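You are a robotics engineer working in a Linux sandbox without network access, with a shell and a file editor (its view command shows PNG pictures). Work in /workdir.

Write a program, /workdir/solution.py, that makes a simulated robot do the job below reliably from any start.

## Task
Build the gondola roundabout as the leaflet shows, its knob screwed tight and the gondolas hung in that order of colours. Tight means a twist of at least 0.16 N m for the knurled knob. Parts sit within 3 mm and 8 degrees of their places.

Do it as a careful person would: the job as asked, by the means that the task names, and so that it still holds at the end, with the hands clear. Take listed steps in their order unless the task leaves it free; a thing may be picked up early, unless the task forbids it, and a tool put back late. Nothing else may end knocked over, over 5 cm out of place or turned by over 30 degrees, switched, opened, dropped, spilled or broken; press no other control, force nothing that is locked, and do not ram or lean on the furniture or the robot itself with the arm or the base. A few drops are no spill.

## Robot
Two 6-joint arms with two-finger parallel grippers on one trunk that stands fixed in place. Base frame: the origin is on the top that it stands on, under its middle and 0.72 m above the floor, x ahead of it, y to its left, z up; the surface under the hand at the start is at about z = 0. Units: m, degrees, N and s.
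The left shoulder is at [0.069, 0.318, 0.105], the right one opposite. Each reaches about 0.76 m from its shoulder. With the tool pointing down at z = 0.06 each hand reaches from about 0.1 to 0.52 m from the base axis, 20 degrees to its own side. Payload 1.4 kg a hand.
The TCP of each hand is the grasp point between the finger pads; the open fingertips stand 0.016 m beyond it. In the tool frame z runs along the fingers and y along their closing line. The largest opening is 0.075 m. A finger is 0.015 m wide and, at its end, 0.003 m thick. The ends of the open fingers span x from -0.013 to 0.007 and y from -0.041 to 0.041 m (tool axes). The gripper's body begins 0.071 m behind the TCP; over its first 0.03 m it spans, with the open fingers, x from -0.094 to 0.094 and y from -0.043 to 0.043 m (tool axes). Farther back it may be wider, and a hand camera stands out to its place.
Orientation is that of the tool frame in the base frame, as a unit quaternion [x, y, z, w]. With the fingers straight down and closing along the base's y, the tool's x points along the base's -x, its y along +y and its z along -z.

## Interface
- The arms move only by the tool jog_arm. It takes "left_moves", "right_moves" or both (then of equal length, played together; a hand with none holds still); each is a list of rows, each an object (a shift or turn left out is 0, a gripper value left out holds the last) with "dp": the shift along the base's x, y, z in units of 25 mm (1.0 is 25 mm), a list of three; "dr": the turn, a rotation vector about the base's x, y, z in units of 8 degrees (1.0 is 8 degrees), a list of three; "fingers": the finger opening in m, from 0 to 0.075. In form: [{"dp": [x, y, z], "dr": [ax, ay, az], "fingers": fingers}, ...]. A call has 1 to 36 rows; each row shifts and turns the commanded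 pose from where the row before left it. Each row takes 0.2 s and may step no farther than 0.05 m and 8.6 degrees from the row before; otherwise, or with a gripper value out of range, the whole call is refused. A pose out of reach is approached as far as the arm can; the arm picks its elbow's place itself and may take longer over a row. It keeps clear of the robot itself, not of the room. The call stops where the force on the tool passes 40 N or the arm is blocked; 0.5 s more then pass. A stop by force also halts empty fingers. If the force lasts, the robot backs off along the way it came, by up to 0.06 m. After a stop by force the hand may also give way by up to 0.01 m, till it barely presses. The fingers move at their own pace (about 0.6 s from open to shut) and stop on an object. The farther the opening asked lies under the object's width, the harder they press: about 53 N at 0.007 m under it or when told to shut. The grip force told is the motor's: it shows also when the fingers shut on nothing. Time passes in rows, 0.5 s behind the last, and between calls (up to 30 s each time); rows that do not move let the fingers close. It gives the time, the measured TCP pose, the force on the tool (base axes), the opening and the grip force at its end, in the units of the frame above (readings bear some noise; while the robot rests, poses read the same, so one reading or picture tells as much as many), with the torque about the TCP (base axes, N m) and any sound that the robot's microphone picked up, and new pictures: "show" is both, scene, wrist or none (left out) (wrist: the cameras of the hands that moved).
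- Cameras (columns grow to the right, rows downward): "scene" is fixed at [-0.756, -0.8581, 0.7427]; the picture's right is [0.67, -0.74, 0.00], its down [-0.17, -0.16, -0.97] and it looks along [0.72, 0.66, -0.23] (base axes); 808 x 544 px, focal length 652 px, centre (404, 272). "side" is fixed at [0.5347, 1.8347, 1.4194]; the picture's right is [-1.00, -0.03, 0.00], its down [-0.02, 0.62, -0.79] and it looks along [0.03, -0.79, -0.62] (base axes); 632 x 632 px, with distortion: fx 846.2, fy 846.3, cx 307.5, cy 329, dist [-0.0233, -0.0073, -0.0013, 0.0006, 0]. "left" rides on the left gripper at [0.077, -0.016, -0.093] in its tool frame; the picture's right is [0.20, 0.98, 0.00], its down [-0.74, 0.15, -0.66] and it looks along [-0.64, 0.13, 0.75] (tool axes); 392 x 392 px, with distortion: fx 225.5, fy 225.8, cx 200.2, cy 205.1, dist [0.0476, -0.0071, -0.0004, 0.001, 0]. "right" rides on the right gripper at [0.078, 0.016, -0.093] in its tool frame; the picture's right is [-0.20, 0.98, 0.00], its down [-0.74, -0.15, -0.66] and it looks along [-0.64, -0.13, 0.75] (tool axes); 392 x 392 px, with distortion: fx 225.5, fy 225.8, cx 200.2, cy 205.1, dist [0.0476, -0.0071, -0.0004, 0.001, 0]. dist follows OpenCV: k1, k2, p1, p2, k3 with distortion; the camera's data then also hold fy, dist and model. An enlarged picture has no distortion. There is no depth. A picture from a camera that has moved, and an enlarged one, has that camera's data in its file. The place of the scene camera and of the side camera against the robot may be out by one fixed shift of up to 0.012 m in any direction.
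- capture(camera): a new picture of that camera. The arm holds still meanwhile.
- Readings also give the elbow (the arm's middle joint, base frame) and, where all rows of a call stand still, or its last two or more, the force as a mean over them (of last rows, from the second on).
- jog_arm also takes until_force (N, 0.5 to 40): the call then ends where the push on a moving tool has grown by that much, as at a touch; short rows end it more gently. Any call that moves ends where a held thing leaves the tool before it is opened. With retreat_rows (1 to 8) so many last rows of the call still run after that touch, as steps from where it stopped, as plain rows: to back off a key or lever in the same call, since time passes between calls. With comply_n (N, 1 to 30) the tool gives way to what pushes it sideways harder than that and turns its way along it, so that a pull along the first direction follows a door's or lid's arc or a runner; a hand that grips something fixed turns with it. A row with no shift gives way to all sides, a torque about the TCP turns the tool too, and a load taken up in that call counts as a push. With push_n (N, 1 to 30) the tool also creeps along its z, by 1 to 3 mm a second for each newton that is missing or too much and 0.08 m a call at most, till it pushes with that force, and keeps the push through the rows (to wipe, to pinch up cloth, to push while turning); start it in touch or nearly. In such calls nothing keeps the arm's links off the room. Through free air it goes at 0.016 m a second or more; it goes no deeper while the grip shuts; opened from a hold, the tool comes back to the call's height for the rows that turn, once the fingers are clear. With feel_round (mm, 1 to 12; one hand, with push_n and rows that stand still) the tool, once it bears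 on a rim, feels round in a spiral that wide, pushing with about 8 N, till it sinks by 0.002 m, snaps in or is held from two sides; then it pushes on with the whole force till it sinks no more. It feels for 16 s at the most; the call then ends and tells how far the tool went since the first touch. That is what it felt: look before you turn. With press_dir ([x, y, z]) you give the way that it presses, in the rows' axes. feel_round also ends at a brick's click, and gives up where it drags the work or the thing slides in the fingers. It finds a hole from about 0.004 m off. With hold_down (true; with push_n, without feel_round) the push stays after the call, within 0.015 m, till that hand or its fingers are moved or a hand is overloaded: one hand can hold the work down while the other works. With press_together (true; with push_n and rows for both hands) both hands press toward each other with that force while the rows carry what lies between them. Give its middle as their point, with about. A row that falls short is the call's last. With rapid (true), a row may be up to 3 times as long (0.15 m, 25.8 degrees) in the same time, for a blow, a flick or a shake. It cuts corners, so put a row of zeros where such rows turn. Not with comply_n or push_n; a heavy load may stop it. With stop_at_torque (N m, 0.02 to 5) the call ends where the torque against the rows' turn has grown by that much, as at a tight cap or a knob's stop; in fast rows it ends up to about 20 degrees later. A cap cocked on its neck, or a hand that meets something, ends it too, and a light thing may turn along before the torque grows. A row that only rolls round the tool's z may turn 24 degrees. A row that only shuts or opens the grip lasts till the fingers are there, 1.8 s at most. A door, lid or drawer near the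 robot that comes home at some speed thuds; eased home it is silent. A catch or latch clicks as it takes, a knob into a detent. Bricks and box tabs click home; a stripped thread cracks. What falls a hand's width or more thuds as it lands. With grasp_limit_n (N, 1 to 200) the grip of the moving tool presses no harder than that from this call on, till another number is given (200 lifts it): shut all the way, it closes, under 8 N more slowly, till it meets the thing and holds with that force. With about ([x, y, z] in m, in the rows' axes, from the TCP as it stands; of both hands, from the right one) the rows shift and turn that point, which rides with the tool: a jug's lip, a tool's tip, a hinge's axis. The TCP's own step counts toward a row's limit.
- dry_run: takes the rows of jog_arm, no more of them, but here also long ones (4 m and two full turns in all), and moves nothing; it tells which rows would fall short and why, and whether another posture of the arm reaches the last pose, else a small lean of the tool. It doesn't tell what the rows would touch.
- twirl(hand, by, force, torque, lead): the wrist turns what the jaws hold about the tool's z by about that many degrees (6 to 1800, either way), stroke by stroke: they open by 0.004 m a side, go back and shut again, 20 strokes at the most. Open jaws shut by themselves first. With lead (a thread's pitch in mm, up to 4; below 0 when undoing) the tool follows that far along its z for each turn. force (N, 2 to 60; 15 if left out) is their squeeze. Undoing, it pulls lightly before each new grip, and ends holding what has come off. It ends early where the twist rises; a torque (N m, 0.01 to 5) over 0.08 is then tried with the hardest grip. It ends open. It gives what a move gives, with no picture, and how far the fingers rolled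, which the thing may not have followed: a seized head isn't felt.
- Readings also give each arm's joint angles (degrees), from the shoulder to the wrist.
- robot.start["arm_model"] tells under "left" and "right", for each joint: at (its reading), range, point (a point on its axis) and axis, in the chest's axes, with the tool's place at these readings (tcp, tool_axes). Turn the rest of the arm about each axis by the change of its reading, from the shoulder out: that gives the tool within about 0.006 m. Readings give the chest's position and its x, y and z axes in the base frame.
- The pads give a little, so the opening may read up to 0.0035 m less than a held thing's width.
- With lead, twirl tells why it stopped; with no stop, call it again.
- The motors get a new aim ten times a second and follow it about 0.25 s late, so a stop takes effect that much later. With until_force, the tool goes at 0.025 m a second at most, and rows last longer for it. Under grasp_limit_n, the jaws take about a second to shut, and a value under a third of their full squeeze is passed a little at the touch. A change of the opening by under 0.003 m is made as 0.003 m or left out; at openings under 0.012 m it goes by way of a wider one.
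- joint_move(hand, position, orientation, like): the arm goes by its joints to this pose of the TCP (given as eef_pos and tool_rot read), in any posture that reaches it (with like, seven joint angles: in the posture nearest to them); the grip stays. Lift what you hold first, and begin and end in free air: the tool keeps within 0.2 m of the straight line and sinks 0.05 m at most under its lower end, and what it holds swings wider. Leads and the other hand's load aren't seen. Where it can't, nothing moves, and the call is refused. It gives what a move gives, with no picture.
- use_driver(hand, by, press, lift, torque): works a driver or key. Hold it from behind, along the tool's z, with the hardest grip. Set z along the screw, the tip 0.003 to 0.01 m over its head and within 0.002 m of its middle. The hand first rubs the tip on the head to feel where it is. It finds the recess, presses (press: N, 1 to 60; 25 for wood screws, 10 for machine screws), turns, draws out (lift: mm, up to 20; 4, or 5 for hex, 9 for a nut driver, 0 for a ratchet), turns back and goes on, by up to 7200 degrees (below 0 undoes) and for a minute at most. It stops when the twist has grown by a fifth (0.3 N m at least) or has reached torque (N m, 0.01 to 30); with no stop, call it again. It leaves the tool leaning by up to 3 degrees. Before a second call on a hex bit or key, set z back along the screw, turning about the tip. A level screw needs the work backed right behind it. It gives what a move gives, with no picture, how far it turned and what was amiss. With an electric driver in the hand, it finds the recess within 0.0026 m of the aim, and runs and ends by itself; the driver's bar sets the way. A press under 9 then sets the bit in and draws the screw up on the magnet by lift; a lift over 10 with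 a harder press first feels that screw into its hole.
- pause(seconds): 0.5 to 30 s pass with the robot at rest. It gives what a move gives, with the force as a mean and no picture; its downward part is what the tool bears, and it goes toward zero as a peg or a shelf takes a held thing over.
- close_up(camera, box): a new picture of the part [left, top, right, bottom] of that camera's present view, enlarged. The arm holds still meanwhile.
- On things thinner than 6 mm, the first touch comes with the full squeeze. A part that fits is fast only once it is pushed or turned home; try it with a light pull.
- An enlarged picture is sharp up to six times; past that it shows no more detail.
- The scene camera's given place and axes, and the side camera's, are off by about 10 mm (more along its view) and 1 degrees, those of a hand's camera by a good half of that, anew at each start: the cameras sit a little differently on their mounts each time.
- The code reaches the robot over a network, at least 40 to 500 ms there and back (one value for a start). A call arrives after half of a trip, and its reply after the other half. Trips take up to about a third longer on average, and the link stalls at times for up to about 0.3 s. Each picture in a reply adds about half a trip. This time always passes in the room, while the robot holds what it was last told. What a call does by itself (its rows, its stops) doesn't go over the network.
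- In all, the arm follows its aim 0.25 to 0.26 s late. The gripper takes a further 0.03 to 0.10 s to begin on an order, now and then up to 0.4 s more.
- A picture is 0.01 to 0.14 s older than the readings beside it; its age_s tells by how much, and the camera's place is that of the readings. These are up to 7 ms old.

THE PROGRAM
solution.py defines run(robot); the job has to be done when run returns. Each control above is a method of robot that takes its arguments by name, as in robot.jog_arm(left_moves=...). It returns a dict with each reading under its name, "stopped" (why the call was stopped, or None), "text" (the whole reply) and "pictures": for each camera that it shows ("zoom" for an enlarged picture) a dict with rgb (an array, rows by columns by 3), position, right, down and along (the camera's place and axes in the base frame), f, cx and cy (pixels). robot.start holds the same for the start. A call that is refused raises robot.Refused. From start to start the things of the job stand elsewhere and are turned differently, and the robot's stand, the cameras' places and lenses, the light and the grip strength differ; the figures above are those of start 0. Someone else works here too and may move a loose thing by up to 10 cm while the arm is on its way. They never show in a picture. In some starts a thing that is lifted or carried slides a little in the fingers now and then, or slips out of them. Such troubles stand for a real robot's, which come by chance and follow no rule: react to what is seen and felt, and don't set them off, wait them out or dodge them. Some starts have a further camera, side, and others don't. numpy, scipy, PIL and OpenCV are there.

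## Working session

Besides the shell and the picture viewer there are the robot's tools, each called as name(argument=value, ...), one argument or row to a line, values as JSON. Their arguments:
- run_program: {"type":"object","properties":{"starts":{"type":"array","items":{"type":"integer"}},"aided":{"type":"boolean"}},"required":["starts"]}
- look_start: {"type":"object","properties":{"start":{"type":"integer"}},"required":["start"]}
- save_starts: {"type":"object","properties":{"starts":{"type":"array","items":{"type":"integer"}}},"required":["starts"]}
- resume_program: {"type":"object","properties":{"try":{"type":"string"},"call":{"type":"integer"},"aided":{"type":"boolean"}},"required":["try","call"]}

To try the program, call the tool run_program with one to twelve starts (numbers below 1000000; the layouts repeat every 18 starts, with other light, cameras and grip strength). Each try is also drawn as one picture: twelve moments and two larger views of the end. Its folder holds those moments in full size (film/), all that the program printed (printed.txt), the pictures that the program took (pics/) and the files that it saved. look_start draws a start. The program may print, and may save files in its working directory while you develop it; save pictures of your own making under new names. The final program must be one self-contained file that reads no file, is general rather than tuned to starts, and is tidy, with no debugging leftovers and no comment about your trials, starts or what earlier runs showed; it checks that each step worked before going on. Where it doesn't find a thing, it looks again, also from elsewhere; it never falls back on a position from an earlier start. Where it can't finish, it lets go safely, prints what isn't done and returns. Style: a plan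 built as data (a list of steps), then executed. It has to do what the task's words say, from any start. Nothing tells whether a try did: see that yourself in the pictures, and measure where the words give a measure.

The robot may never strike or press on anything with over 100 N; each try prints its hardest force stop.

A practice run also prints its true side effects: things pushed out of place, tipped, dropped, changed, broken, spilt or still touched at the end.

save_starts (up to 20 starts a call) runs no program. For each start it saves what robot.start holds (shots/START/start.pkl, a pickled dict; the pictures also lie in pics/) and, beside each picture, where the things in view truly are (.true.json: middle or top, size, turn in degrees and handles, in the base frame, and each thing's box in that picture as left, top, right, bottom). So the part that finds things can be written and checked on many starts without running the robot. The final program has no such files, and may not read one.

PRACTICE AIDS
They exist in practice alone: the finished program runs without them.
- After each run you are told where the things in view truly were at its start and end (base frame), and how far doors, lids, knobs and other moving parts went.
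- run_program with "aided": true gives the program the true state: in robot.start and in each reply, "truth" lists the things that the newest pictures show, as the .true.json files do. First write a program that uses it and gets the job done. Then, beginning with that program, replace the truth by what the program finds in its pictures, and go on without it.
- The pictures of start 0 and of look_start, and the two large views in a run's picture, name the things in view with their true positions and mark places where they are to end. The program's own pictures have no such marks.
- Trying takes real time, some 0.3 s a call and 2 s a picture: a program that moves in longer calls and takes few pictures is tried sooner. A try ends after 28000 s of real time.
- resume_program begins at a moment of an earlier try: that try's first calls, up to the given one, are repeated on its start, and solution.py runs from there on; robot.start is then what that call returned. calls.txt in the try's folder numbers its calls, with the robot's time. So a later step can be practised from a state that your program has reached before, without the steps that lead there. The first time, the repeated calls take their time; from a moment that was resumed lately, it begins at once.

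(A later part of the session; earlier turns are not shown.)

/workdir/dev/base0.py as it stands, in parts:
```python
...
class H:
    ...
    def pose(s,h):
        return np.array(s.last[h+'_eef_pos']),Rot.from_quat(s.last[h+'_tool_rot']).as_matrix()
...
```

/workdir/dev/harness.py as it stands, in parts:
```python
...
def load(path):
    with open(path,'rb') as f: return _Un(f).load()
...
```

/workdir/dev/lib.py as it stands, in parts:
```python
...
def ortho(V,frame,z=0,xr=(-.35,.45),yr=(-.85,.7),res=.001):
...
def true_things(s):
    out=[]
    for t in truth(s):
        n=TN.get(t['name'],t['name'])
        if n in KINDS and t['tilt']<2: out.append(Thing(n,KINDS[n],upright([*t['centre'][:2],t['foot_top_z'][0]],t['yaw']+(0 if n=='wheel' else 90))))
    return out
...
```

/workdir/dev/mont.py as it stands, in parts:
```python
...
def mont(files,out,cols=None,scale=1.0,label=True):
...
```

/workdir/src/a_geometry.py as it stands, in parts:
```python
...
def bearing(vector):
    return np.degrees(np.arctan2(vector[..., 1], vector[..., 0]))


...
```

```bash
cd /workdir && cat src/g_room.py src/h_arm.py src/i_survey.py
```

```text
# ---------------------------------------------------------------- what the arms have to keep clear of

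FAR = 0.04
TRUNK = [drum(58, 0, 160), box((-260, 30), (-55, 55), (100, 800))]
TABLE = box((-900, 900), (-1500, 1500), (-100, 0))
# Round the tray, in its frame: the leaflet and its stand, a rack, a box, two benches and the wall.
FURNITURE = [box((-3, 8), (-290, 140), (0, 305)).at(shift((0.195, 0, -TRAY_TOP * MM)) @ turn(1, 29)),
             box((215, 400), (-290, 130), (-9, 25)), box((260, 400), (-290, 130), (-9, 100)), box((155, 385), (-475, -335), (-9, 40)),
             box((145, 400), (-700, -465), (-9, 40)), box((-130, 500), (525, 1500), (-9, 185)),
             box((-300, 500), (-1800, -715), (-9, 230)), box((390, 600), (-1800, 1500), (-9, 1500))]
# Until they have been seen: whatever stands on the table, and whatever stands round it.
UNSEEN_PARTS = [box((-900, 900), (-1500, 1500), (0, 95))]
UNSEEN_FURNITURE = UNSEEN_PARTS + [box((near, 900), (-1500, 1500), (0, top))
                                   for near, top in ((100, 205), (520, 300), (600, 1500))]


def gaps_to(groups, some_balls):
    """The gap from each ball to the nearest solid of these groups, up to FAR."""
    flat = some_balls.reshape(-1, 4)
    gaps = np.full(len(flat), FAR)
    lows, highs = np.array((flat[:, :3] - flat[:, 3:] - FAR).T), np.array((flat[:, :3] + flat[:, 3:] + FAR).T)
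    for solids in filter(None, groups):
        corners = np.concatenate([solid.corners for solid in solids])
        near = np.flatnonzero(lows[2] < corners[:, 2].max())
        for k in (1, 0):
            near = near[(lows[k, near] < corners[:, k].max()) & (highs[k, near] > corners[:, k].min())]
        for solid in solids if len(near) else ():
            gaps[near] = np.minimum(gaps[near], solid.distances(flat[near, :3]) - flat[near, 3])
    return gaps.reshape(some_balls.shape[:-1])


def thinned(some_balls):
    """All the large balls and a few of the small ones."""
    radii = some_balls.reshape(-1, *some_balls.shape[-2:])[0, :, 3]
    return some_balls[..., (radii > 15 * MM) | (np.arange(len(radii)) % 3 == 0), :]


def gap_between(ones, others):
    """Roughly the least gap between two sets of balls; either may be a stack of sets."""
    ones, others = thinned(ones).astype(np.float32), thinned(others).astype(np.float32)
    a, b = ones[..., :3], np.swapaxes(others[..., :3], -1, -2)
    squares = (a * a).sum(-1)[..., None] + (b * b).sum(-2)[..., None, :] - 2 * a @ b
    return (np.sqrt(np.abs(squares)) - ones[..., 3, None] - others[..., None, :, 3]).min((-1, -2))


def sight_lines(eyes, targets):
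    """Small balls along the lines from the eyes to the targets, but for their ends."""
    way = unit(targets - eyes)
    points = np.linspace(eyes + 0.03 * way, targets - 0.02 * way, 30, axis=1)
    return np.concatenate([points, np.full(points.shape[:2] + (1,), 4 * MM)], -1)


class Room:
    """What is known of the table and of the things on it."""

    def __init__(self, names):
        self.things = {name: Thing(name, KINDS[name.rstrip(" 12")]) for name in ("tray", "base", *names)}
        self.tray, self.base = self.things["tray"], self.things["base"]
        self.parts = [self.things[name] for name in names]
        self.robot = list(TRUNK)
        self.unseen = UNSEEN_FURNITURE

    @property
    def fixtures(self):
        return self.robot + ([] if self.tray.pose is None else [solid.at(self.tray.pose) for solid in FURNITURE])

    def standing(self, ignore=()):
        return [thing for thing in self.things.values() if thing.pose is not None and thing not in ignore]

    def shapes(self, ignore=()):
        """The shapes that may hide something from a camera, with their poses."""
        return [(thing.kind.shape, thing.pose) for thing in self.standing(ignore)]

    def obstacles(self, ignore=()):
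        """Groups of solids: all that stands on the table or round it."""
        return [[solid] for solid in self.fixtures] + [thing.solids for thing in self.standing(ignore)]

    def floor(self):
        tray = [] if self.tray.pose is None else [box(TRAY_X, TRAY_Y, (-TRAY_TOP, 0)).at(self.tray.pose)]
        return [[TABLE], tray]

    def level(self, points):
        """The height of the tray or of the bare table under these points."""
        x, y, _ = np.moveaxis(apply(inverse(self.tray.pose), points), -1, 0) / MM
        return TRAY_TOP * MM * ((x > TRAY_X[0]) & (x < TRAY_X[1]) & (y > TRAY_Y[0]) & (y < TRAY_Y[1]))


# ---------------------------------------------------------------- moving an arm

LEVERS = np.array([6.5, 6.5, 6, 4, 3, 2.5]) * MM   # about how far a degree of each joint moves the hand
BERTH = 16 * MM
SLACK = 3.0
# A joint stands still while its command lies within a band round it, which widens with its load.
BAND = np.array([0.3, 0.25, 0.25, 0.6, 0.65, 0.68])
BAND_PER_LOAD = np.array([0.105, 0.105, 0.105, 0.55, 0.55, 0.55])
BAND_MIDDLE = np.array([0, -0.12, -0.2, 0, 0, 0])


def travel(one, other):
    return norm((one - other) * LEVERS)


def batches(items, size):
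    return [items[first:first + size] for first in range(0, len(items), size)]


def eased(count):
    return (1 - np.cos(np.linspace(0, math.pi, count + 1)[1:])) / 2


class Arm:
    """Moves one arm without touching anything, and takes pictures with its camera."""

    def __init__(self, robot, room, side):
        self.robot, self.room, self.side = robot, room, side
        self.kin = Kinematics(side, robot.start)
        self.lens = View(robot.start["pictures"][side], self.kin)
        self.other, self.load, self.load_in_tool = None, None, None
        self.random = np.random.default_rng(0)
        self.home = np.array([25.0 * self.kin.sign, -20, 72, 78, 0, 0])
        self.read(robot.start)
        self.aim, self.adrift = self.q, True
        self.lookouts = self.random.uniform((-125, -60, 35, -50, -62, -110), (125, 75, 160, 83, 62, 110), (70000, 6))
        self.place_lookouts()
        foot = self.kin.foot[:2] / MM
        room.robot += [drum(55, 0, 150, foot + (10, 0)), box(foot[0] + np.array([-40, 40]), foot[1] + np.array([-103, 103]), (0, 22))]

    def place_lookouts(self):
        """Keeps those of the sampled postures that bring the camera over the table."""
        cameras = np.concatenate([self.kin.camera(some) for some in np.array_split(self.lookouts, 20)])
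        keep = (cameras[:, 2, 3] > 0.07) & (cameras[:, 2, 3] < 0.55) & (cameras[:, 2, 2] < 0.5) & (cameras[:, 0, 3] > -0.1)
        self.lookouts, self.cameras = self.lookouts[keep], cameras[keep].astype(np.float32)

    def read(self, reply):
        self.reply = reply
        self.q = (self.kin.joints_of(reply[f"{self.side}_joint angles"])
                  + self.kin.flange_joints(self.kin.flange_read(reply))) / 2
        self.opening = max(reply[f"{self.side}_opening"], 0.0)

    @property
    def tool(self):
        return self.kin.tool(self.q)

    # -------- keeping clear

    def hand(self):
        """The hand as it is, with its load: balls in the tool frame."""
        load = placed(self.load_in_tool, self.load.kind.balls) if self.load else np.zeros((0, 4))
        return np.r_[hand_balls(self.kin, self.opening), load]

    def body(self, q, hand=None):
        return np.concatenate([link_balls(self.kin, q), placed(self.kin.tool(q), self.hand() if hand is None else hand)], -2)

    def clearance(self, q, hand=None, ignore=(), alone=False):
        """The least gap at each of these postures; alone leaves the other arm out."""
        body = self.body(q, hand)
        upper, fore, wrist, camera, rest = np.split(body, np.cumsum(
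            [len(UPPER_ARM_BALLS), len(FOREARM_BALLS), len(WRIST_BALLS), len(LEFT_CAMERA_BALLS)]), -2)
        ahead = ((wrist[..., 0, :3] - self.kin.foot) * heading(q[..., 0])).sum(-1)
        gaps = [gaps_to(self.room.obstacles(ignore) + self.room.floor() + [self.room.unseen], body[..., 3:, :]).min(-1),
                gap_between(camera, np.concatenate([upper, fore], -2)), gap_between(rest, upper), ahead - 0.06]
        if not alone:
            gaps.append(gap_between(body, self.other.body(self.other.q)) - 15 * MM)
        return np.min(gaps, 0)

    def route(self, goal):
        """Postures that lead to the goal by straight joint moves; None if there is no way."""
        start = self.q
        tight = self.clearance(np.array([start, goal])) - 1.5 * MM

        def free(one, other):
            q = np.linspace(one, other, int(travel(one, other) / (9 * MM)) + 3)
            needed = np.minimum(tight[0] + 0.15 * travel(q, start), tight[1] + 0.15 * travel(q, goal))
            return (self.clearance(q) >= np.minimum(needed, BERTH)).all()

        if free(start, goal):
            return [goal]
        for count in (40, 200):
            share, lift = self.random.uniform(-0.2, 1.2, (count, 1)).clip(0, 1), self.random.uniform(0.1, 1, (count, 1))
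            vias = start + share * (goal - start)
            vias += lift * ((self.home - vias) * (0, 1, 1, 0.5, 0.5, 0.3) + self.random.normal(0, count ** 0.5 * 1.5, (count, 6)))
            vias = vias[(self.kin.slack(vias) > SLACK) & (np.abs(vias[:, 4]) < 70) & (self.clearance(vias) > BERTH)]
            nodes = np.r_[[start, goal], vias]
            lengths, checked = travel(nodes[:, None], nodes) + 0.05, set()
            for _ in range(count * 2):
                total, before = dijkstra(lengths, indices=1, return_predecessors=True)
                if np.isinf(total[0]):
                    break
                path = [0]
                while path[-1] != 1:
                    path.append(before[path[-1]])
                for a, b in zip(path, path[1:]):
                    if (a, b) not in checked and not free(nodes[a], nodes[b]):
                        lengths[a, b] = lengths[b, a] = np.inf
                        break
                    checked.add((a, b))
                else:
                    return list(nodes[path[1:]])
        return None

    # -------- moving

    def play(self, aims, fingers=None, **options):
        """Commands these postures, one to a row."""
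        rows = []
        for aim in aims:
            by, rotvec = difference(self.kin.flange(self.aim), self.kin.flange(aim))
            count = int(max(norm(by) / 0.049, norm(rotvec) / 8.5)) + 1
            row = {"dp": (by / 0.025 / count).tolist(), "dr": (rotvec / 8 / count).tolist()}
            rows += [row if fingers is None else {**row, "fingers": float(fingers)}] * count
            self.aim = aim
        for batch in batches(rows, 36):
            self.read(self.robot.jog_arm(**{f"{self.side}_moves": batch}, **options))
            hindrance = self.reply["stopped"] or next((key for key in self.reply if "out of reach" in key), None)
            if hindrance:
                debug("hindered", self.reply["text"])  # dev
                self.aim, self.adrift = self.q, True
                raise Trouble(f"the {self.side} arm was stopped: {hindrance}")

    def neutral(self, q):
        """The command under which the joints rest at q without straining either way."""
        return q + BAND_MIDDLE

    def glide(self, path, rest=2, **options):
        """Follows these postures, each joint led by as much as its friction takes."""
        path = np.array(path)
        ahead = np.diff(np.r_[[self.q], path], axis=0)
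        way = np.tanh(ahead / np.maximum(np.abs(ahead).max(1, keepdims=True), 1e-6) * np.abs(ahead).sum(0).max() / 0.12)
        aims = self.neutral(path) + way * (BAND + BAND_PER_LOAD * np.abs(self.kin.weight_torques(path))) / 2
        self.play(list(aims) + [aims[-1]] * rest, **options)

    def swing(self, goal, rest=0):
        """A straight move of the joints."""
        count = int(max(travel(self.q, goal) / 0.032, norm(goal - self.q) / 6.5)) + 2
        self.glide(self.q + np.outer(eased(count), goal - self.q), rest)

    def line(self, goal, speed=0.06, rest=2, **options):
        """A straight move of the tool to this pose."""
        start = self.tool
        by, rotvec = difference(start, goal)
        count = int(max(norm(by), norm(rotvec) * 2 * MM) / (0.2 * speed)) + 2
        path = self.kin.joints(np.array([moved(start, by * share, rotvec * share) for share in eased(count)]))
        if self.kin.slack(path).min() < min(0.8, self.kin.slack(self.q) - 0.1):
            raise Trouble(f"the {self.side} arm cannot reach there")
        self.glide(path, rest, **options)

    def follow(self, route):
        for via in route[:-1]:
            self.swing(via)
        self.swing(route[-1], rest=2)
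        if self.adrift and self.clearance(self.q) > BERTH:
            self.regain_aim()

    def regain_aim(self):
        """After a stop the commanded pose is unknown; an absolute move makes it known again."""
        flange = self.kin.flange(self.q)
        self.aim, self.adrift = self.q, False
        self.read(self.robot.joint_move(hand=self.side, position=flange[:3, 3].tolist(),
                                        orientation=Rotation.from_matrix(flange[:3, :3]).as_quat().tolist()))

    def go(self, goal):
        """Moves through free air to this posture, and sends the other arm home if it is in the way."""
        crowded = self.clearance(goal) < min(BERTH, self.clearance(goal, alone=True))
        route = None if crowded else self.route(goal)
        if route is None:
            self.other.follow(self.other.route(self.other.home) or [self.other.q])
            route = self.route(goal)
        if route is None:
            raise Trouble(f"the {self.side} arm finds no free way")
        self.follow(route)

    def set_fingers(self, opening, **options):
        self.play([self.aim], opening, **options)

    # -------- looking

    def sights(self, targets, radius):
        """Yields for each target the rays to it from all lookouts, and which of them have a ball there in the picture."""
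        self.lens.opening = self.opening
        self.lens.place()
        self.lens.hide_own_gripper(3 * MM)
        window = cv2.distanceTransform(np.pad(self.lens.clear, 1), cv2.DIST_L2, 3)
        for target in targets:
            rays = np.float32(target) - self.cameras[:, :3, 3]
            local = np.einsum("ni,nij->nj", rays, self.cameras[:, :3, :3])
            room = sample(window, self.lens.project(apply(self.lens.pose, local)).clip(-9, 999) + 1)
            yield rays, (local[:, 2] > 0.08) & (room * local[:, 2] > 6 * local[:, 2] + radius * self.lens.focal[0])

    def vantages(self, costs, target, ignore, avoid):
        """Yields the lookouts that are free, with nothing between camera and target, cheapest first."""
        for batch in batches(np.argsort(costs)[:np.isfinite(costs).sum()], 100):
            q = self.lookouts[batch]
            good = self.clearance(q) > 1.3 * BERTH
            if target is not None:
                sight = sight_lines(self.cameras[batch, :3, 3], target)
                good &= ((gaps_to(self.room.obstacles(ignore), sight).min(1) > 0)
                         & (gap_between(sight, link_balls(self.kin, q)) > 0) & (gap_between(sight[:, :-3], avoid[0]) > 0))
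            yield from (posture for posture in q[good] if gap_between(self.body(posture), avoid).min() > 0.04)

    def go_to_lookout(self, costs, target=None, ignore=(), avoid=None):
        """Moves to the lookout that costs least; False if none will do. avoid holds postures of the other arm."""
        avoid = self.other.body(np.array([self.other.q]) if avoid is None else avoid)
        for posture in itertools.islice(self.vantages(costs + 0.2 * travel(self.lookouts, self.q), target, ignore, avoid), 4):
            route = self.route(posture)
            if route:
                self.follow(route)
                return True
        return False

    def look(self, target=None, radius=0.0):
        """A picture from the hand's camera: the whole, or enlarged round a ball."""
        if target is None:
            picture = self.robot.capture(camera=self.side)["pictures"][self.side]
        else:
            self.lens.pose = self.kin.camera(self.q)
            size = self.lens.size.min()
            half = int(np.clip(radius * self.lens.scale(target), size / 12 + 1, size / 2))
            low = (self.lens.project(target) - half).clip(0, size - 2 * half).round().astype(int)
            picture = self.robot.close_up(camera=self.side, box=[*low.tolist(), *(low + 2 * half).tolist()])["pictures"]["zoom"]
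        view = View(picture, self.kin, self.opening)
        view.hide_own_gripper(1.2 * MM)
        view.hide_balls(np.r_[link_balls(self.kin, self.q)[:len(UPPER_ARM_BALLS)],
                              self.other.body(self.other.q, hand_balls(self.other.kin, self.other.opening))])
        return view


# ---------------------------------------------------------------- the survey

def grid(xs, ys, z):
    return np.array(list(itertools.product(xs, ys, [z])))


class Surveyor:
    """Looks over the table with both hands' cameras, calibrates the arms and finds the things."""

    def __init__(self, room, arms):
        self.room, self.arms, self.views = room, arms, []
        self.kins = [arm.kin for arm in arms]

    def cover(self, arm, points, need, count, near, variety=0.0):
        """Takes up to count pictures that best show the points that need it, from as near as near (m)."""
        def worth(rays):
            return np.minimum(near / norm(rays), 1) ** 2 * (0.15 - 0.55 * unit(rays)[:, 2])

        promise = np.array([worth(rays) * seen for rays, seen in arm.sights(points, 0.012)], np.float16)
        novelty = np.full(len(arm.lookouts), 90.0)
        for _ in range(count):
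            gains = sum(wanted * row.astype(np.float32) for wanted, row in zip(need, promise))
            if not arm.go_to_lookout(-gains / gains.max() * (novelty > 20) - variety * novelty / 90):
                break
            view = arm.look()
            self.views.append(view)
            eye = view.pose[:3, 3]
            shown = view.shows(view.project(points), 8) & (view.depth(points) > 0.05)
            shown &= gaps_to([self.room.fixtures], sight_lines(eye, points)).min(1) > 0
            need *= 1 - worth(points - eye) * shown
            novelty = np.minimum(novelty, norm(arm.lookouts - arm.q))

    def adjust(self, tolerances):
        """Adjusts the arms' calibration and the things' poses to all the pictures."""
        for tolerance in tolerances:
            sightings = []
            for thing in self.room.standing():
                shape, others = thing.kind.shape, self.room.shapes([thing])
                views = self.views if shape.reach > 0.1 else best_views(self.views, thing.middle, shape.reach, 6)
                found = [find_edges(view, shape, thing.pose, tolerance, others, 500 if shape.reach > 0.1 else 120) for view in views]
                sightings += [(thing, edges.weigh(thing.pose)) for edges in found if len(edges.points) > 30]
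            calibrate(self.kins, sightings, 2)

    def raise_hands(self):
        for arm in self.arms:
            arm.swing(np.array([arm.q[0], 0, 62, 80, 0, arm.q[5]]))
            arm.regain_aim()
            arm.play([arm.aim] * 3, WIDE, show="wrist")
            arm.kin.take_mount(arm.reply)

    def find_bearings(self):
        """From high up, finds the fingers, the base and the tray, and by that the furniture."""
        room, points = self.room, grid(np.arange(0.15, 0.5, 0.06), np.arange(-0.45, 0.5, 0.06), 0.03)
        for arm in self.arms:
            self.cover(arm, points, np.ones(len(points)), 5, 0.5, variety=0.2)
            locate_fingers(arm.kin, [view for view in self.views if view.kin is arm.kin])
            arm.set_fingers(0.0)
            arm.go(arm.home)
        for view in self.views:
            view.place()
            view.hide([apply(view.tool, block) for block in gripper_blocks(view.opening)], 3)
        room.base.pose = locate_base(self.views)
        calibrate(self.kins, sight_base(self.views, room.base), 4)
        room.tray.pose = locate_tray(self.views, room.base)
        room.unseen = UNSEEN_PARTS

    def calibrate_arms(self):
        """Looks at the base from unlike postures, and adjusts the arms' models to the pictures."""
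        base = self.room.base
        points = apply(base.pose, np.r_[grid((-90, 0, 90), (-90, 0, 90), PLATE_TOP), [(0, 0, MAST_TOP)] * 2] * MM)
        for arm in self.arms:
            arm.place_lookouts()
            self.cover(arm, points, np.ones(len(points)), 4, 0.3, variety=0.5)
            arm.go(arm.home)
        calibrate(self.kins, sight_base(self.views, base), 4)
        for view in self.views:
            view.place()
        self.room.tray.pose = locate_tray(self.views, base)
        self.adjust([3 * MM, MM])

    def look_over_table(self):
        points = apply(self.room.tray.pose, grid(np.arange(-0.35, 0.31, 0.05), np.arange(-0.66, 0.5, 0.05), 0.02))
        points = points[(gaps_to([self.room.fixtures], np.c_[points, np.zeros(len(points))]) > 0.01) & (points[:, 0] > -0.1)]
        need = np.where(self.room.level(points) > 0, 1.0, 0.5)
        for arm in self.arms:
            own = norm(points - arm.kin.foot) < norm(points - arm.other.kin.foot) + 0.05
            arm.place_lookouts()
            self.cover(arm, points[own], need[own], 4 + int(8 * own.mean()), 0.25)
            arm.go(arm.home)
        self.adjust([3 * MM, MM, 0.3 * MM])
```

```bash
cd /workdir && cat dev/lib.py dev/harness.py dev/build.py dev/x3.py dev/t10.py dev/mont.py; cut -c1-300 dev/keys.py
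```

```text
import glob,pickle,sys,os,json,time
os.environ.setdefault('OPENBLAS_NUM_THREADS','1')
sys.path.insert(0,'/workdir/dev')
for _f in sorted(glob.glob('/workdir/src/*.py')): exec(compile(open(_f).read(),_f,'exec'),globals())
for _f in ('keys','harness'): exec(compile(open(f'/workdir/dev/{_f}.py').read(),f'/workdir/dev/{_f}.py','exec'),globals())
from mont import mont
def load_survey(run):
    s=int(run.split('start')[-1]); st=pickle.load(open(f'/workdir/shots/{s}/start.pkl','rb'))
    kins={h:Kinematics(h,st) for h in ('left','right')}
    D=[pickle.load(open(f,'rb')) for f in sorted(glob.glob(run+'/c[lr]*.pkl'))]
    for h,k in kins.items():
        Ms=[inverse(pose_of(d[h+'_eef_pos'],Rotation.from_quat(d[h+'_tool_rot']).as_rotvec(degrees=True)))@camera_pose(d['pic']) for d in D if d['cam']==h]
        k.told_mount=moved(k.told_mount,*np.median([difference(k.told_mount,m) for m in Ms],0));k.set_calibration(np.zeros(20));k.camera_in_tool=k.told_mount
    V=[View(d['pic'],kins[d['cam']],d[d['cam']+'_opening']) for d in D]
    for v in V: v.hide_own_gripper(.012)
    T={}
    for d in D:
        for t in d['truth'] or []: T[(t['name'],tuple(np.round(t['centre'],2)))]=t
    return kins,V,list(T.values())
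def draw(v,items,S=2,n=500):
    im=cv2.resize(v.rgb,None,fx=S,fy=S,interpolation=cv2.INTER_CUBIC)
    for sh,pose in items:
        m=edge_marks(v,sh,pose,n)
        for p in m[1][v.shows(m[1])&(v.depth(apply(pose,m[0]))>.02)]:
            u,w=((p+.5)*S-.5).round().astype(int);im[w,u]=(0,255,255)
    return im
def basecal(s):
    kins,V,T=load_survey(f'/workdir/runs/008_start{s}')
    pose,found=locate_base(V,.009);base=Thing('base',KINDS['base'],pose)
    calibrate(list(kins.values()),[(base,e) for e in found],4)
    for tol in (.003,.001,.0002):
        S=[(base,find_edges(v,base.kind.shape,base.pose,tol,count=500).weigh(base.pose)) for v in V];S=[x for x in S if len(x[1].points)>50]
        calibrate(list(kins.values()),S,2)
    return kins,V,T,base
def ortho(V,frame,z=0,xr=(-.35,.45),yr=(-.85,.7),res=.001):
    G=np.stack(np.meshgrid(np.arange(xr[1],xr[0],-res),np.arange(yr[1],yr[0],-res),z,indexing='ij'),-1)[:,:,0];X=apply(frame,G)
    best=np.zeros(X.shape[:2]);im=np.zeros(X.shape,np.uint8)
    for v in V:
        p=v.project(X);r=X-v.pose[:3,3];w=v.shows(p)*(v.depth(X)>.6*norm(r))*(-unit(r)[...,2]);m=w>best;im[m]=sample(v.rgb,p)[m];best=np.maximum(best,w)
    for x in np.arange(np.ceil(xr[0]*10+.01)/10,xr[1],.1):
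        u=int(round((xr[1]-x)/res));im[u,::4]=255;cv2.putText(im,'%.1f'%x,(0,u),0,.4,(255,255,0))
    for y in np.arange(np.ceil(yr[0]*10+.01)/10,yr[1],.1):
        u=int(round((yr[1]-y)/res));im[::4,u]=255;cv2.putText(im,'%.1f'%y,(u,10),0,.4,(255,255,0))
    return im
def truth(s):
    T={}
    for f in glob.glob(f'/workdir/shots/{s%18}/pics/*.true.json'):
        for t in json.load(open(f))['things']: T[(t['name'],tuple(np.round(t['centre'],2)))]=t
    return list(T.values())
TN={'roundabout base':'base','toy fir':'fir','red slalom flag':'red flag','blue slalom flag':'blue flag','station house':'house','station roof':'roof','long mast sleeve':'long sleeve','short mast sleeve':'short sleeve','bearing ring':'ring','lift wheel':'wheel'}
def true_things(s):
    out=[]
    for t in truth(s):
        n=TN.get(t['name'],t['name'])
        if n in KINDS and t['tilt']<2: out.append(Thing(n,KINDS[n],upright([*t['centre'][:2],t['foot_top_z'][0]],t['yaw']+(0 if n=='wheel' else 90))))
    return out
def cal_errors(V,s):
    E={'left':[],'right':[]};TT=true_things(s)
    for t in TT:
        if t.name in('base','wheel'):continue
        for v in best_views(V,t.middle,.03,6):
            sc,P=best_slide([v],t.kind.shape,[t.pose],level_shifts(.02,.001)@v.pose[:3,:3].T,[(o.kind.shape,o.pose) for o in TT if o is not t])
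            if sc>.45:E[v.kin.side].append(norm(P[:3,3]-t.pose[:3,3])*1000)
    return {h:np.percentile(e,[50,90,100]).round(1).tolist() for h,e in E.items() if e}
# ---- development harness (never in the final program)
import pickle as _pickle, sys as _sys, time as _time, os as _os, traceback as _tb, io as _io
cv2.setNumThreads(0)
np.set_printoptions(precision=3,suppress=True,linewidth=220)
class _Pk(_pickle.Pickler):
    def persistent_id(s,o):
        if isinstance(o,type) and globals().get(o.__name__) is o and o.__module__==Kind.__module__: return ('c',o.__name__)
        if isinstance(o,Kind): return ('k',[n for n,k in KINDS.items() if k is o][0])
        if isinstance(o,_Rec): return ('r',0)
class _Un(_pickle.Unpickler):
    def persistent_load(s,p): return {'c':lambda:globals()[p[1]],'k':lambda:KINDS[p[1]],'r':lambda:_G.get('robot')}[p[0]]()
_G={}
def _vstate(v):
    d=dict(v.__dict__);d['cache']={};d['clear']=np.packbits(d['clear']);return d
def _vset(v,d):
    v.__dict__.update(d);v.clear=np.unpackbits(v.clear)[:v.size.prod()].reshape(v.size[::-1]).copy()
View.__getstate__=_vstate;View.__setstate__=_vset
def save(name,obj):
    with open(name+'.pkl','wb') as f: _Pk(f).dump(obj)
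def load(path):
    with open(path,'rb') as f: return _Un(f).load()
def debug(*a):
    r=_G.get('robot')
    print(*([f'[{r.n} t{r.t:.0f} c{_time.process_time():.0f}]'] if r else []),*[round(float(x),3) if isinstance(x,(float,np.floating)) else x for x in a],file=_G.get('log',_sys.stdout),flush=True)
def keep(tag,obj):
    if 'robot' in _G: save(f'k{_G["robot"].n:04d}_{tag}'.replace(' ','_'),obj)
class _Rec:
    def __init__(s,robot): s.r=robot;s.start=robot.start;s.Refused=robot.Refused;s.n=0;s.t=0;s.truth={}
    def __getattr__(s,name):
        def call(**k):
            r=getattr(s.r,name)(**k);s.n+=1;s.t=r.get('time_s',s.t)
            for t in r.get('truth') or []: s.truth[t['name']]=t
            return r
        return call
def _begin(robot):
    _G['robot']=_Rec(robot);_G['log']=open('log.txt','w')
    _G['layout']=int(np.argmin(norm(np.array(KEYS)-np.r_[robot.start['left_eef_pos'],robot.start['right_eef_pos']])))
    return _G['robot']
import glob,sys,re
src=''.join(open(f).read() for f in sorted(glob.glob('/workdir/src/*.py')))
if sys.argv[1:]==['final']:
    out=''.join(l for l in src.splitlines(True) if not l.rstrip().endswith('# dev')).rstrip()+'\n'
else:
    out="import os\nos.environ['OPENBLAS_NUM_THREADS']='1'\n"+src+''.join(open('/workdir/dev/'+f+'.py').read()+'\n' for f in ['keys','harness']+sys.argv[1:])
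compile(out,'solution.py','exec');open('/workdir/solution.py','w').write(out);print(len(out.splitlines()),'lines')
NAMES=["blue flag","red flag","fir 1","fir 2","house","roof","long sleeve","short sleeve","ring","wheel","knob"]+[c+" gondola" for c in ("blue","yellow","red","purple","orange","green")]
def run(robot):
    robot=_begin(robot)
    room=Room(NAMES);arms=[Arm(robot,room,s) for s in ('left','right')];arms[0].other,arms[1].other=arms[::-1]
    S=Surveyor(room,arms)
    try:
        for f in (S.raise_hands,S.find_bearings,S.calibrate_arms,S.look_over_table):
            f();debug(f.__name__,len(S.views))
            for v in S.views: v.cache={}
    except Exception: debug(_tb.format_exc());print('failed')
    save('survey',S)
    import resource;debug(resource.getrusage(0).ru_maxrss)
from lib import *
exec(open('x3.py').read())
class Fake:
    Refused=Exception
    def __init__(s,n):
        s.start=pickle.load(open(f'/workdir/shots/{n}/start.pkl','rb'));s.k={h:Kinematics(h,s.start) for h in ('left','right')};s.P={h:k.flange_read(s.start) for h,k in s.k.items()};s.o=dict(left=.075,right=.075);s.t=0
    def rep(s):
        r=dict(stopped=None,pictures={},time_s=s.t)
        for h,k in s.k.items():
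            q=k.flange_joints(s.P[h]);g=k.sign;r[h+'_joint angles']=[-g*q[0],q[1],0,q[2],q[3],g*q[4]+90,-g*q[5]];r[h+'_eef_pos']=s.P[h][:3,3];r[h+'_tool_rot']=Rotation.from_matrix(s.P[h][:3,:3]).as_quat();r[h+'_opening']=s.o[h]
            C=s.P[h]@k.told_mount;r['pictures'][h]={**s.start['pictures'][h],'position':C[:3,3],'right':C[:3,0],'down':C[:3,1],'along':C[:3,2]}
        return r
    def jog_arm(s,left_moves=(),right_moves=(),**k):
        for h,m in (('left',left_moves),('right',right_moves)):
            for r in m: s.P[h]=moved(s.P[h],np.array(r['dp'])*.025,np.array(r['dr'])*8);s.o[h]=r.get('fingers',s.o[h]);s.t+=.2
        s.t+=.75;return s.rep()
    def joint_move(s,**k): return s.rep()
    def capture(s,camera): s.t+=.4;return s.rep()
    def close_up(s,camera,box): r=s.capture(camera);r['pictures']['zoom']=r['pictures'][camera];return r
if __name__=='__main__':
  for n in range(18):
    robot=Fake(n);room=Room(NAMES);t=time.time();arms=[Arm(robot,room,s) for s in ('left','right')];arms[0].other,arms[1].other=arms[::-1];S=Surveyor(room,arms)
    b=[x for x in json.load(open(f'/workdir/shots/{n}/pics/000_scene.true.json'))['things'] if 'base' in x['name']][0];P=upright([*b['centre'][:2],.009])
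    room.base.pose=P;fx=list(room.fixtures);room.fixtures+=[s.at(P) for s in FURNITURE];room.unseen=[]
    print(n,[a.clearance(np.linspace(a.q,[a.q[0],0,62,80,0,a.q[5]],30))[[0,3,6,10,15,20,29]] for a in arms],round(time.time()-t,1))
    if n in (0,15):
        room.base.pose=None;fx,room.fixtures=room.fixtures,fx;room.unseen=UNSEEN_FURNITURE;S.raise_hands();print([a.clearance(a.q) for a in arms],[a.clearance(a.home) for a in arms])
        try:S.find_bearings()
        except Trouble as e: print(e)
        print(len(S.views),robot.t,time.time()-t)
        for a in arms:a.kin.set_calibration(np.zeros(20));a.set_fingers(0)
        room.base.pose=room.tray.pose=P;room.fixtures=fx;room.unseen=UNSEEN_PARTS
        for f in (S.calibrate_arms,S.look_over_table): f();print(len(S.views),robot.t,time.time()-t)
        if n==0:
          for v in S.views: print(v.kin.side[0],v.q.round(),v.pose[:3,3])
import sys
from PIL import Image, ImageDraw
def mont(files,out,cols=None,scale=1.0,label=True):
    ims=[Image.open(f).convert('RGB') if isinstance(f,str) else Image.fromarray(f) for f in files]
    ims=[m.resize((int(m.width*scale),int(m.height*scale)),Image.LANCZOS) for m in ims]
    cols=cols or min(len(ims),4)
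    W=max(m.width for m in ims);H=max(m.height for m in ims)
    o=Image.new('RGB',(W*cols,H*((len(ims)+cols-1)//cols)))
    for i,m in enumerate(ims):
        if label and isinstance(files[i],str): ImageDraw.Draw(m).text((3,3),files[i].split('/')[-1][:-4],fill=(255,255,0))
        o.paste(m,((i%cols)*W,(i//cols)*H))
    o.save(out)
if __name__=='__main__':
    mont(sys.argv[3:],'/workdir/dev/m.png',int(sys.argv[1]),float(sys.argv[2]))
KEYS=[[0.1867, 0.6298, 0.1095, 0.3981, -0.295, 0.1215], [0.1909, 0.6283, 0.1094, 0.3973, -0.2949, 0.1217], [0.2232, 0.5058, 0.1131, 0.397, -0.2942, 0.1214], [0.1884, 0.6274, 0.114, 0.3982, -0.2941, 0.1212], [0.2174, 0.51, 0.1141, 0.3979, -0.2947, 0.1213], [0.3967, 0.294, 0.1181, 0.3977, -0.2943, 0.1
```

View /workdir/start0/pics/000_side.png

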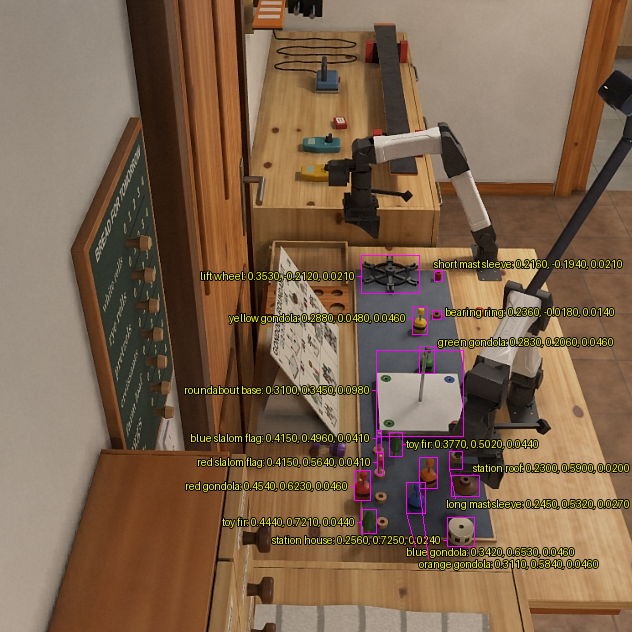

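```bash
cd /workdir/dev && for r in ../runs/016_*; do echo $r; tail -n +2 $r/log.txt | cut -c1-140 | grep -v -e find_b -e calibrate_ -e look_over; done; cat > t14.py <<'E'
from lib import *
R=sorted(glob.glob('/workdir/runs/01[56]_start*/survey.pkl'),key=lambda f:int(f.split('start')[-1].split('/')[0]))
ims=[]
for f in R:
    s=int(f.split('start')[-1].split('/')[0]);S=load(f)
    b=[t for t in true_things(s) if t.name=='base'][0]
    print(s,(S.room.base.pose[:3,3]-b.pose[:3,3])*1000,(S.room.tray.pose[:3,3]-S.room.base.pose[:3,3])*1000,bearing(S.room.base.pose[:3,0]).round(2),bearing(S.room.tray.pose[:3,0]).round(2))
    ims.append(ortho(S.views,np.eye(4),.02,(-.15,.68),(-.55,.85),.0018))
mont(ims[:6],'m.png',2);mont(ims[6:],'m2.png',2)
E
python3 t14.py
```

```text
../runs/016_start0
[18 t49 c3] fingers left 0.837 (array([-0.006,  0.004,  0.004]), array([-0.403, -0.437,  0.024]))
[33 t102 c4] fingers right 0.853 (array([ 0.006, -0.006, -0.007]), array([0.258, 0.282, 0.062]))
[97 t310 c26] 236812
../runs/016_start11
[18 t47 c3] fingers left 0.848 (array([ 0.001, -0.005, -0.006]), array([-0.065, -0.122,  0.065]))
[33 t99 c4] fingers right 0.851 (array([ 0.004,  0.007, -0.004]), array([0.052, 0.322, 0.013]))
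[100 t308 c21] 228964
../runs/016_start14
[18 t46 c3] fingers left 0.846 (array([-0.002, -0.   ,  0.001]), array([-0.641,  0.013,  0.283]))
[33 t96 c5] fingers right 0.84 (array([ 0.003, -0.005, -0.002]), array([ 0.201, -0.087, -0.057]))
[96 t297 c25] 229608
../runs/016_start16
[18 t48 c3] fingers left 0.848 (array([-0.01 , -0.001, -0.004]), array([-0.18 , -0.787, -0.014]))
[33 t101 c4] fingers right 0.833 (array([-0.007,  0.002,  0.005]), array([ 0.04 , -0.319,  0.054]))
[97 t298 c22] 233484
../runs/016_start2
[17 t40 c2] fingers left 0.846 (array([-0.005,  0.004, -0.002]), array([-0.558, -0.23 ,  0.065]))
[32 t93 c4] fingers right 0.824 (array([-0.005, -0.002,  0.001]), array([ 0.343,  0.111, -0.193]))
[98 t308 c26] 234648
../runs/016_start5
[18 t46 c3] fingers left 0.835 (array([ 0.008,  0.002, -0.003]), array([-0.45 , -0.203,  0.145]))
[33 t98 c4] fingers right 0.858 (array([-0.004,  0.   ,  0.001]), array([0.102, 0.065, 0.065]))
[99 t301 c22] 230264
../runs/016_start6
[18 t49 c3] fingers left 0.864 (array([ 0.   ,  0.004, -0.   ]), array([-0.25 , -0.225, -0.135]))
[33 t104 c4] fingers right 0.846 (array([ 0.004,  0.002, -0.006]), array([ 0.37 , -0.594, -0.106]))
[99 t320 c24] 236064
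../runs/016_start8
[17 t50 c3] fingers left 0.85 (array([ 0.005,  0.004, -0.002]), array([ 0.134,  0.091, -0.357]))
[32 t107 c4] fingers right 0.838 (array([0.002, 0.004, 0.008]), array([-0.21 , -0.099,  0.003]))
[91 t308 c25] 229528
0 [-0.395  2.223  0.358] [-0.048 -0.543 -0.934] 0.21 0.18
1 [-2.631  0.89   0.14 ] [ 0.22  -0.057 -0.559] 0.07 0.05
2 [-3.019  4.885  0.312] [-0.06  -0.351 -0.882] 0.54 0.52
5 [13.055  2.204  0.313] [ 0.253 -0.046 -0.756] 0.58 0.55
6 [ 7.983 -5.467  0.535] [-0.145 -1.26  -1.048] -0.45 -0.46
8 [1.924 1.032 0.415] [-0.005 -0.411 -0.777] 0.15 0.15
11 [-0.005 -1.542 -0.017] [ 0.342 -0.068 -0.721] -0.46 -0.49
14 [-5.28  -3.121  0.418] [-0.008 -0.247 -0.965] -0.54 -0.54
16 [-17.612   4.061   0.126] [ 0.064 -0.668 -0.442] 0.44 0.43
```

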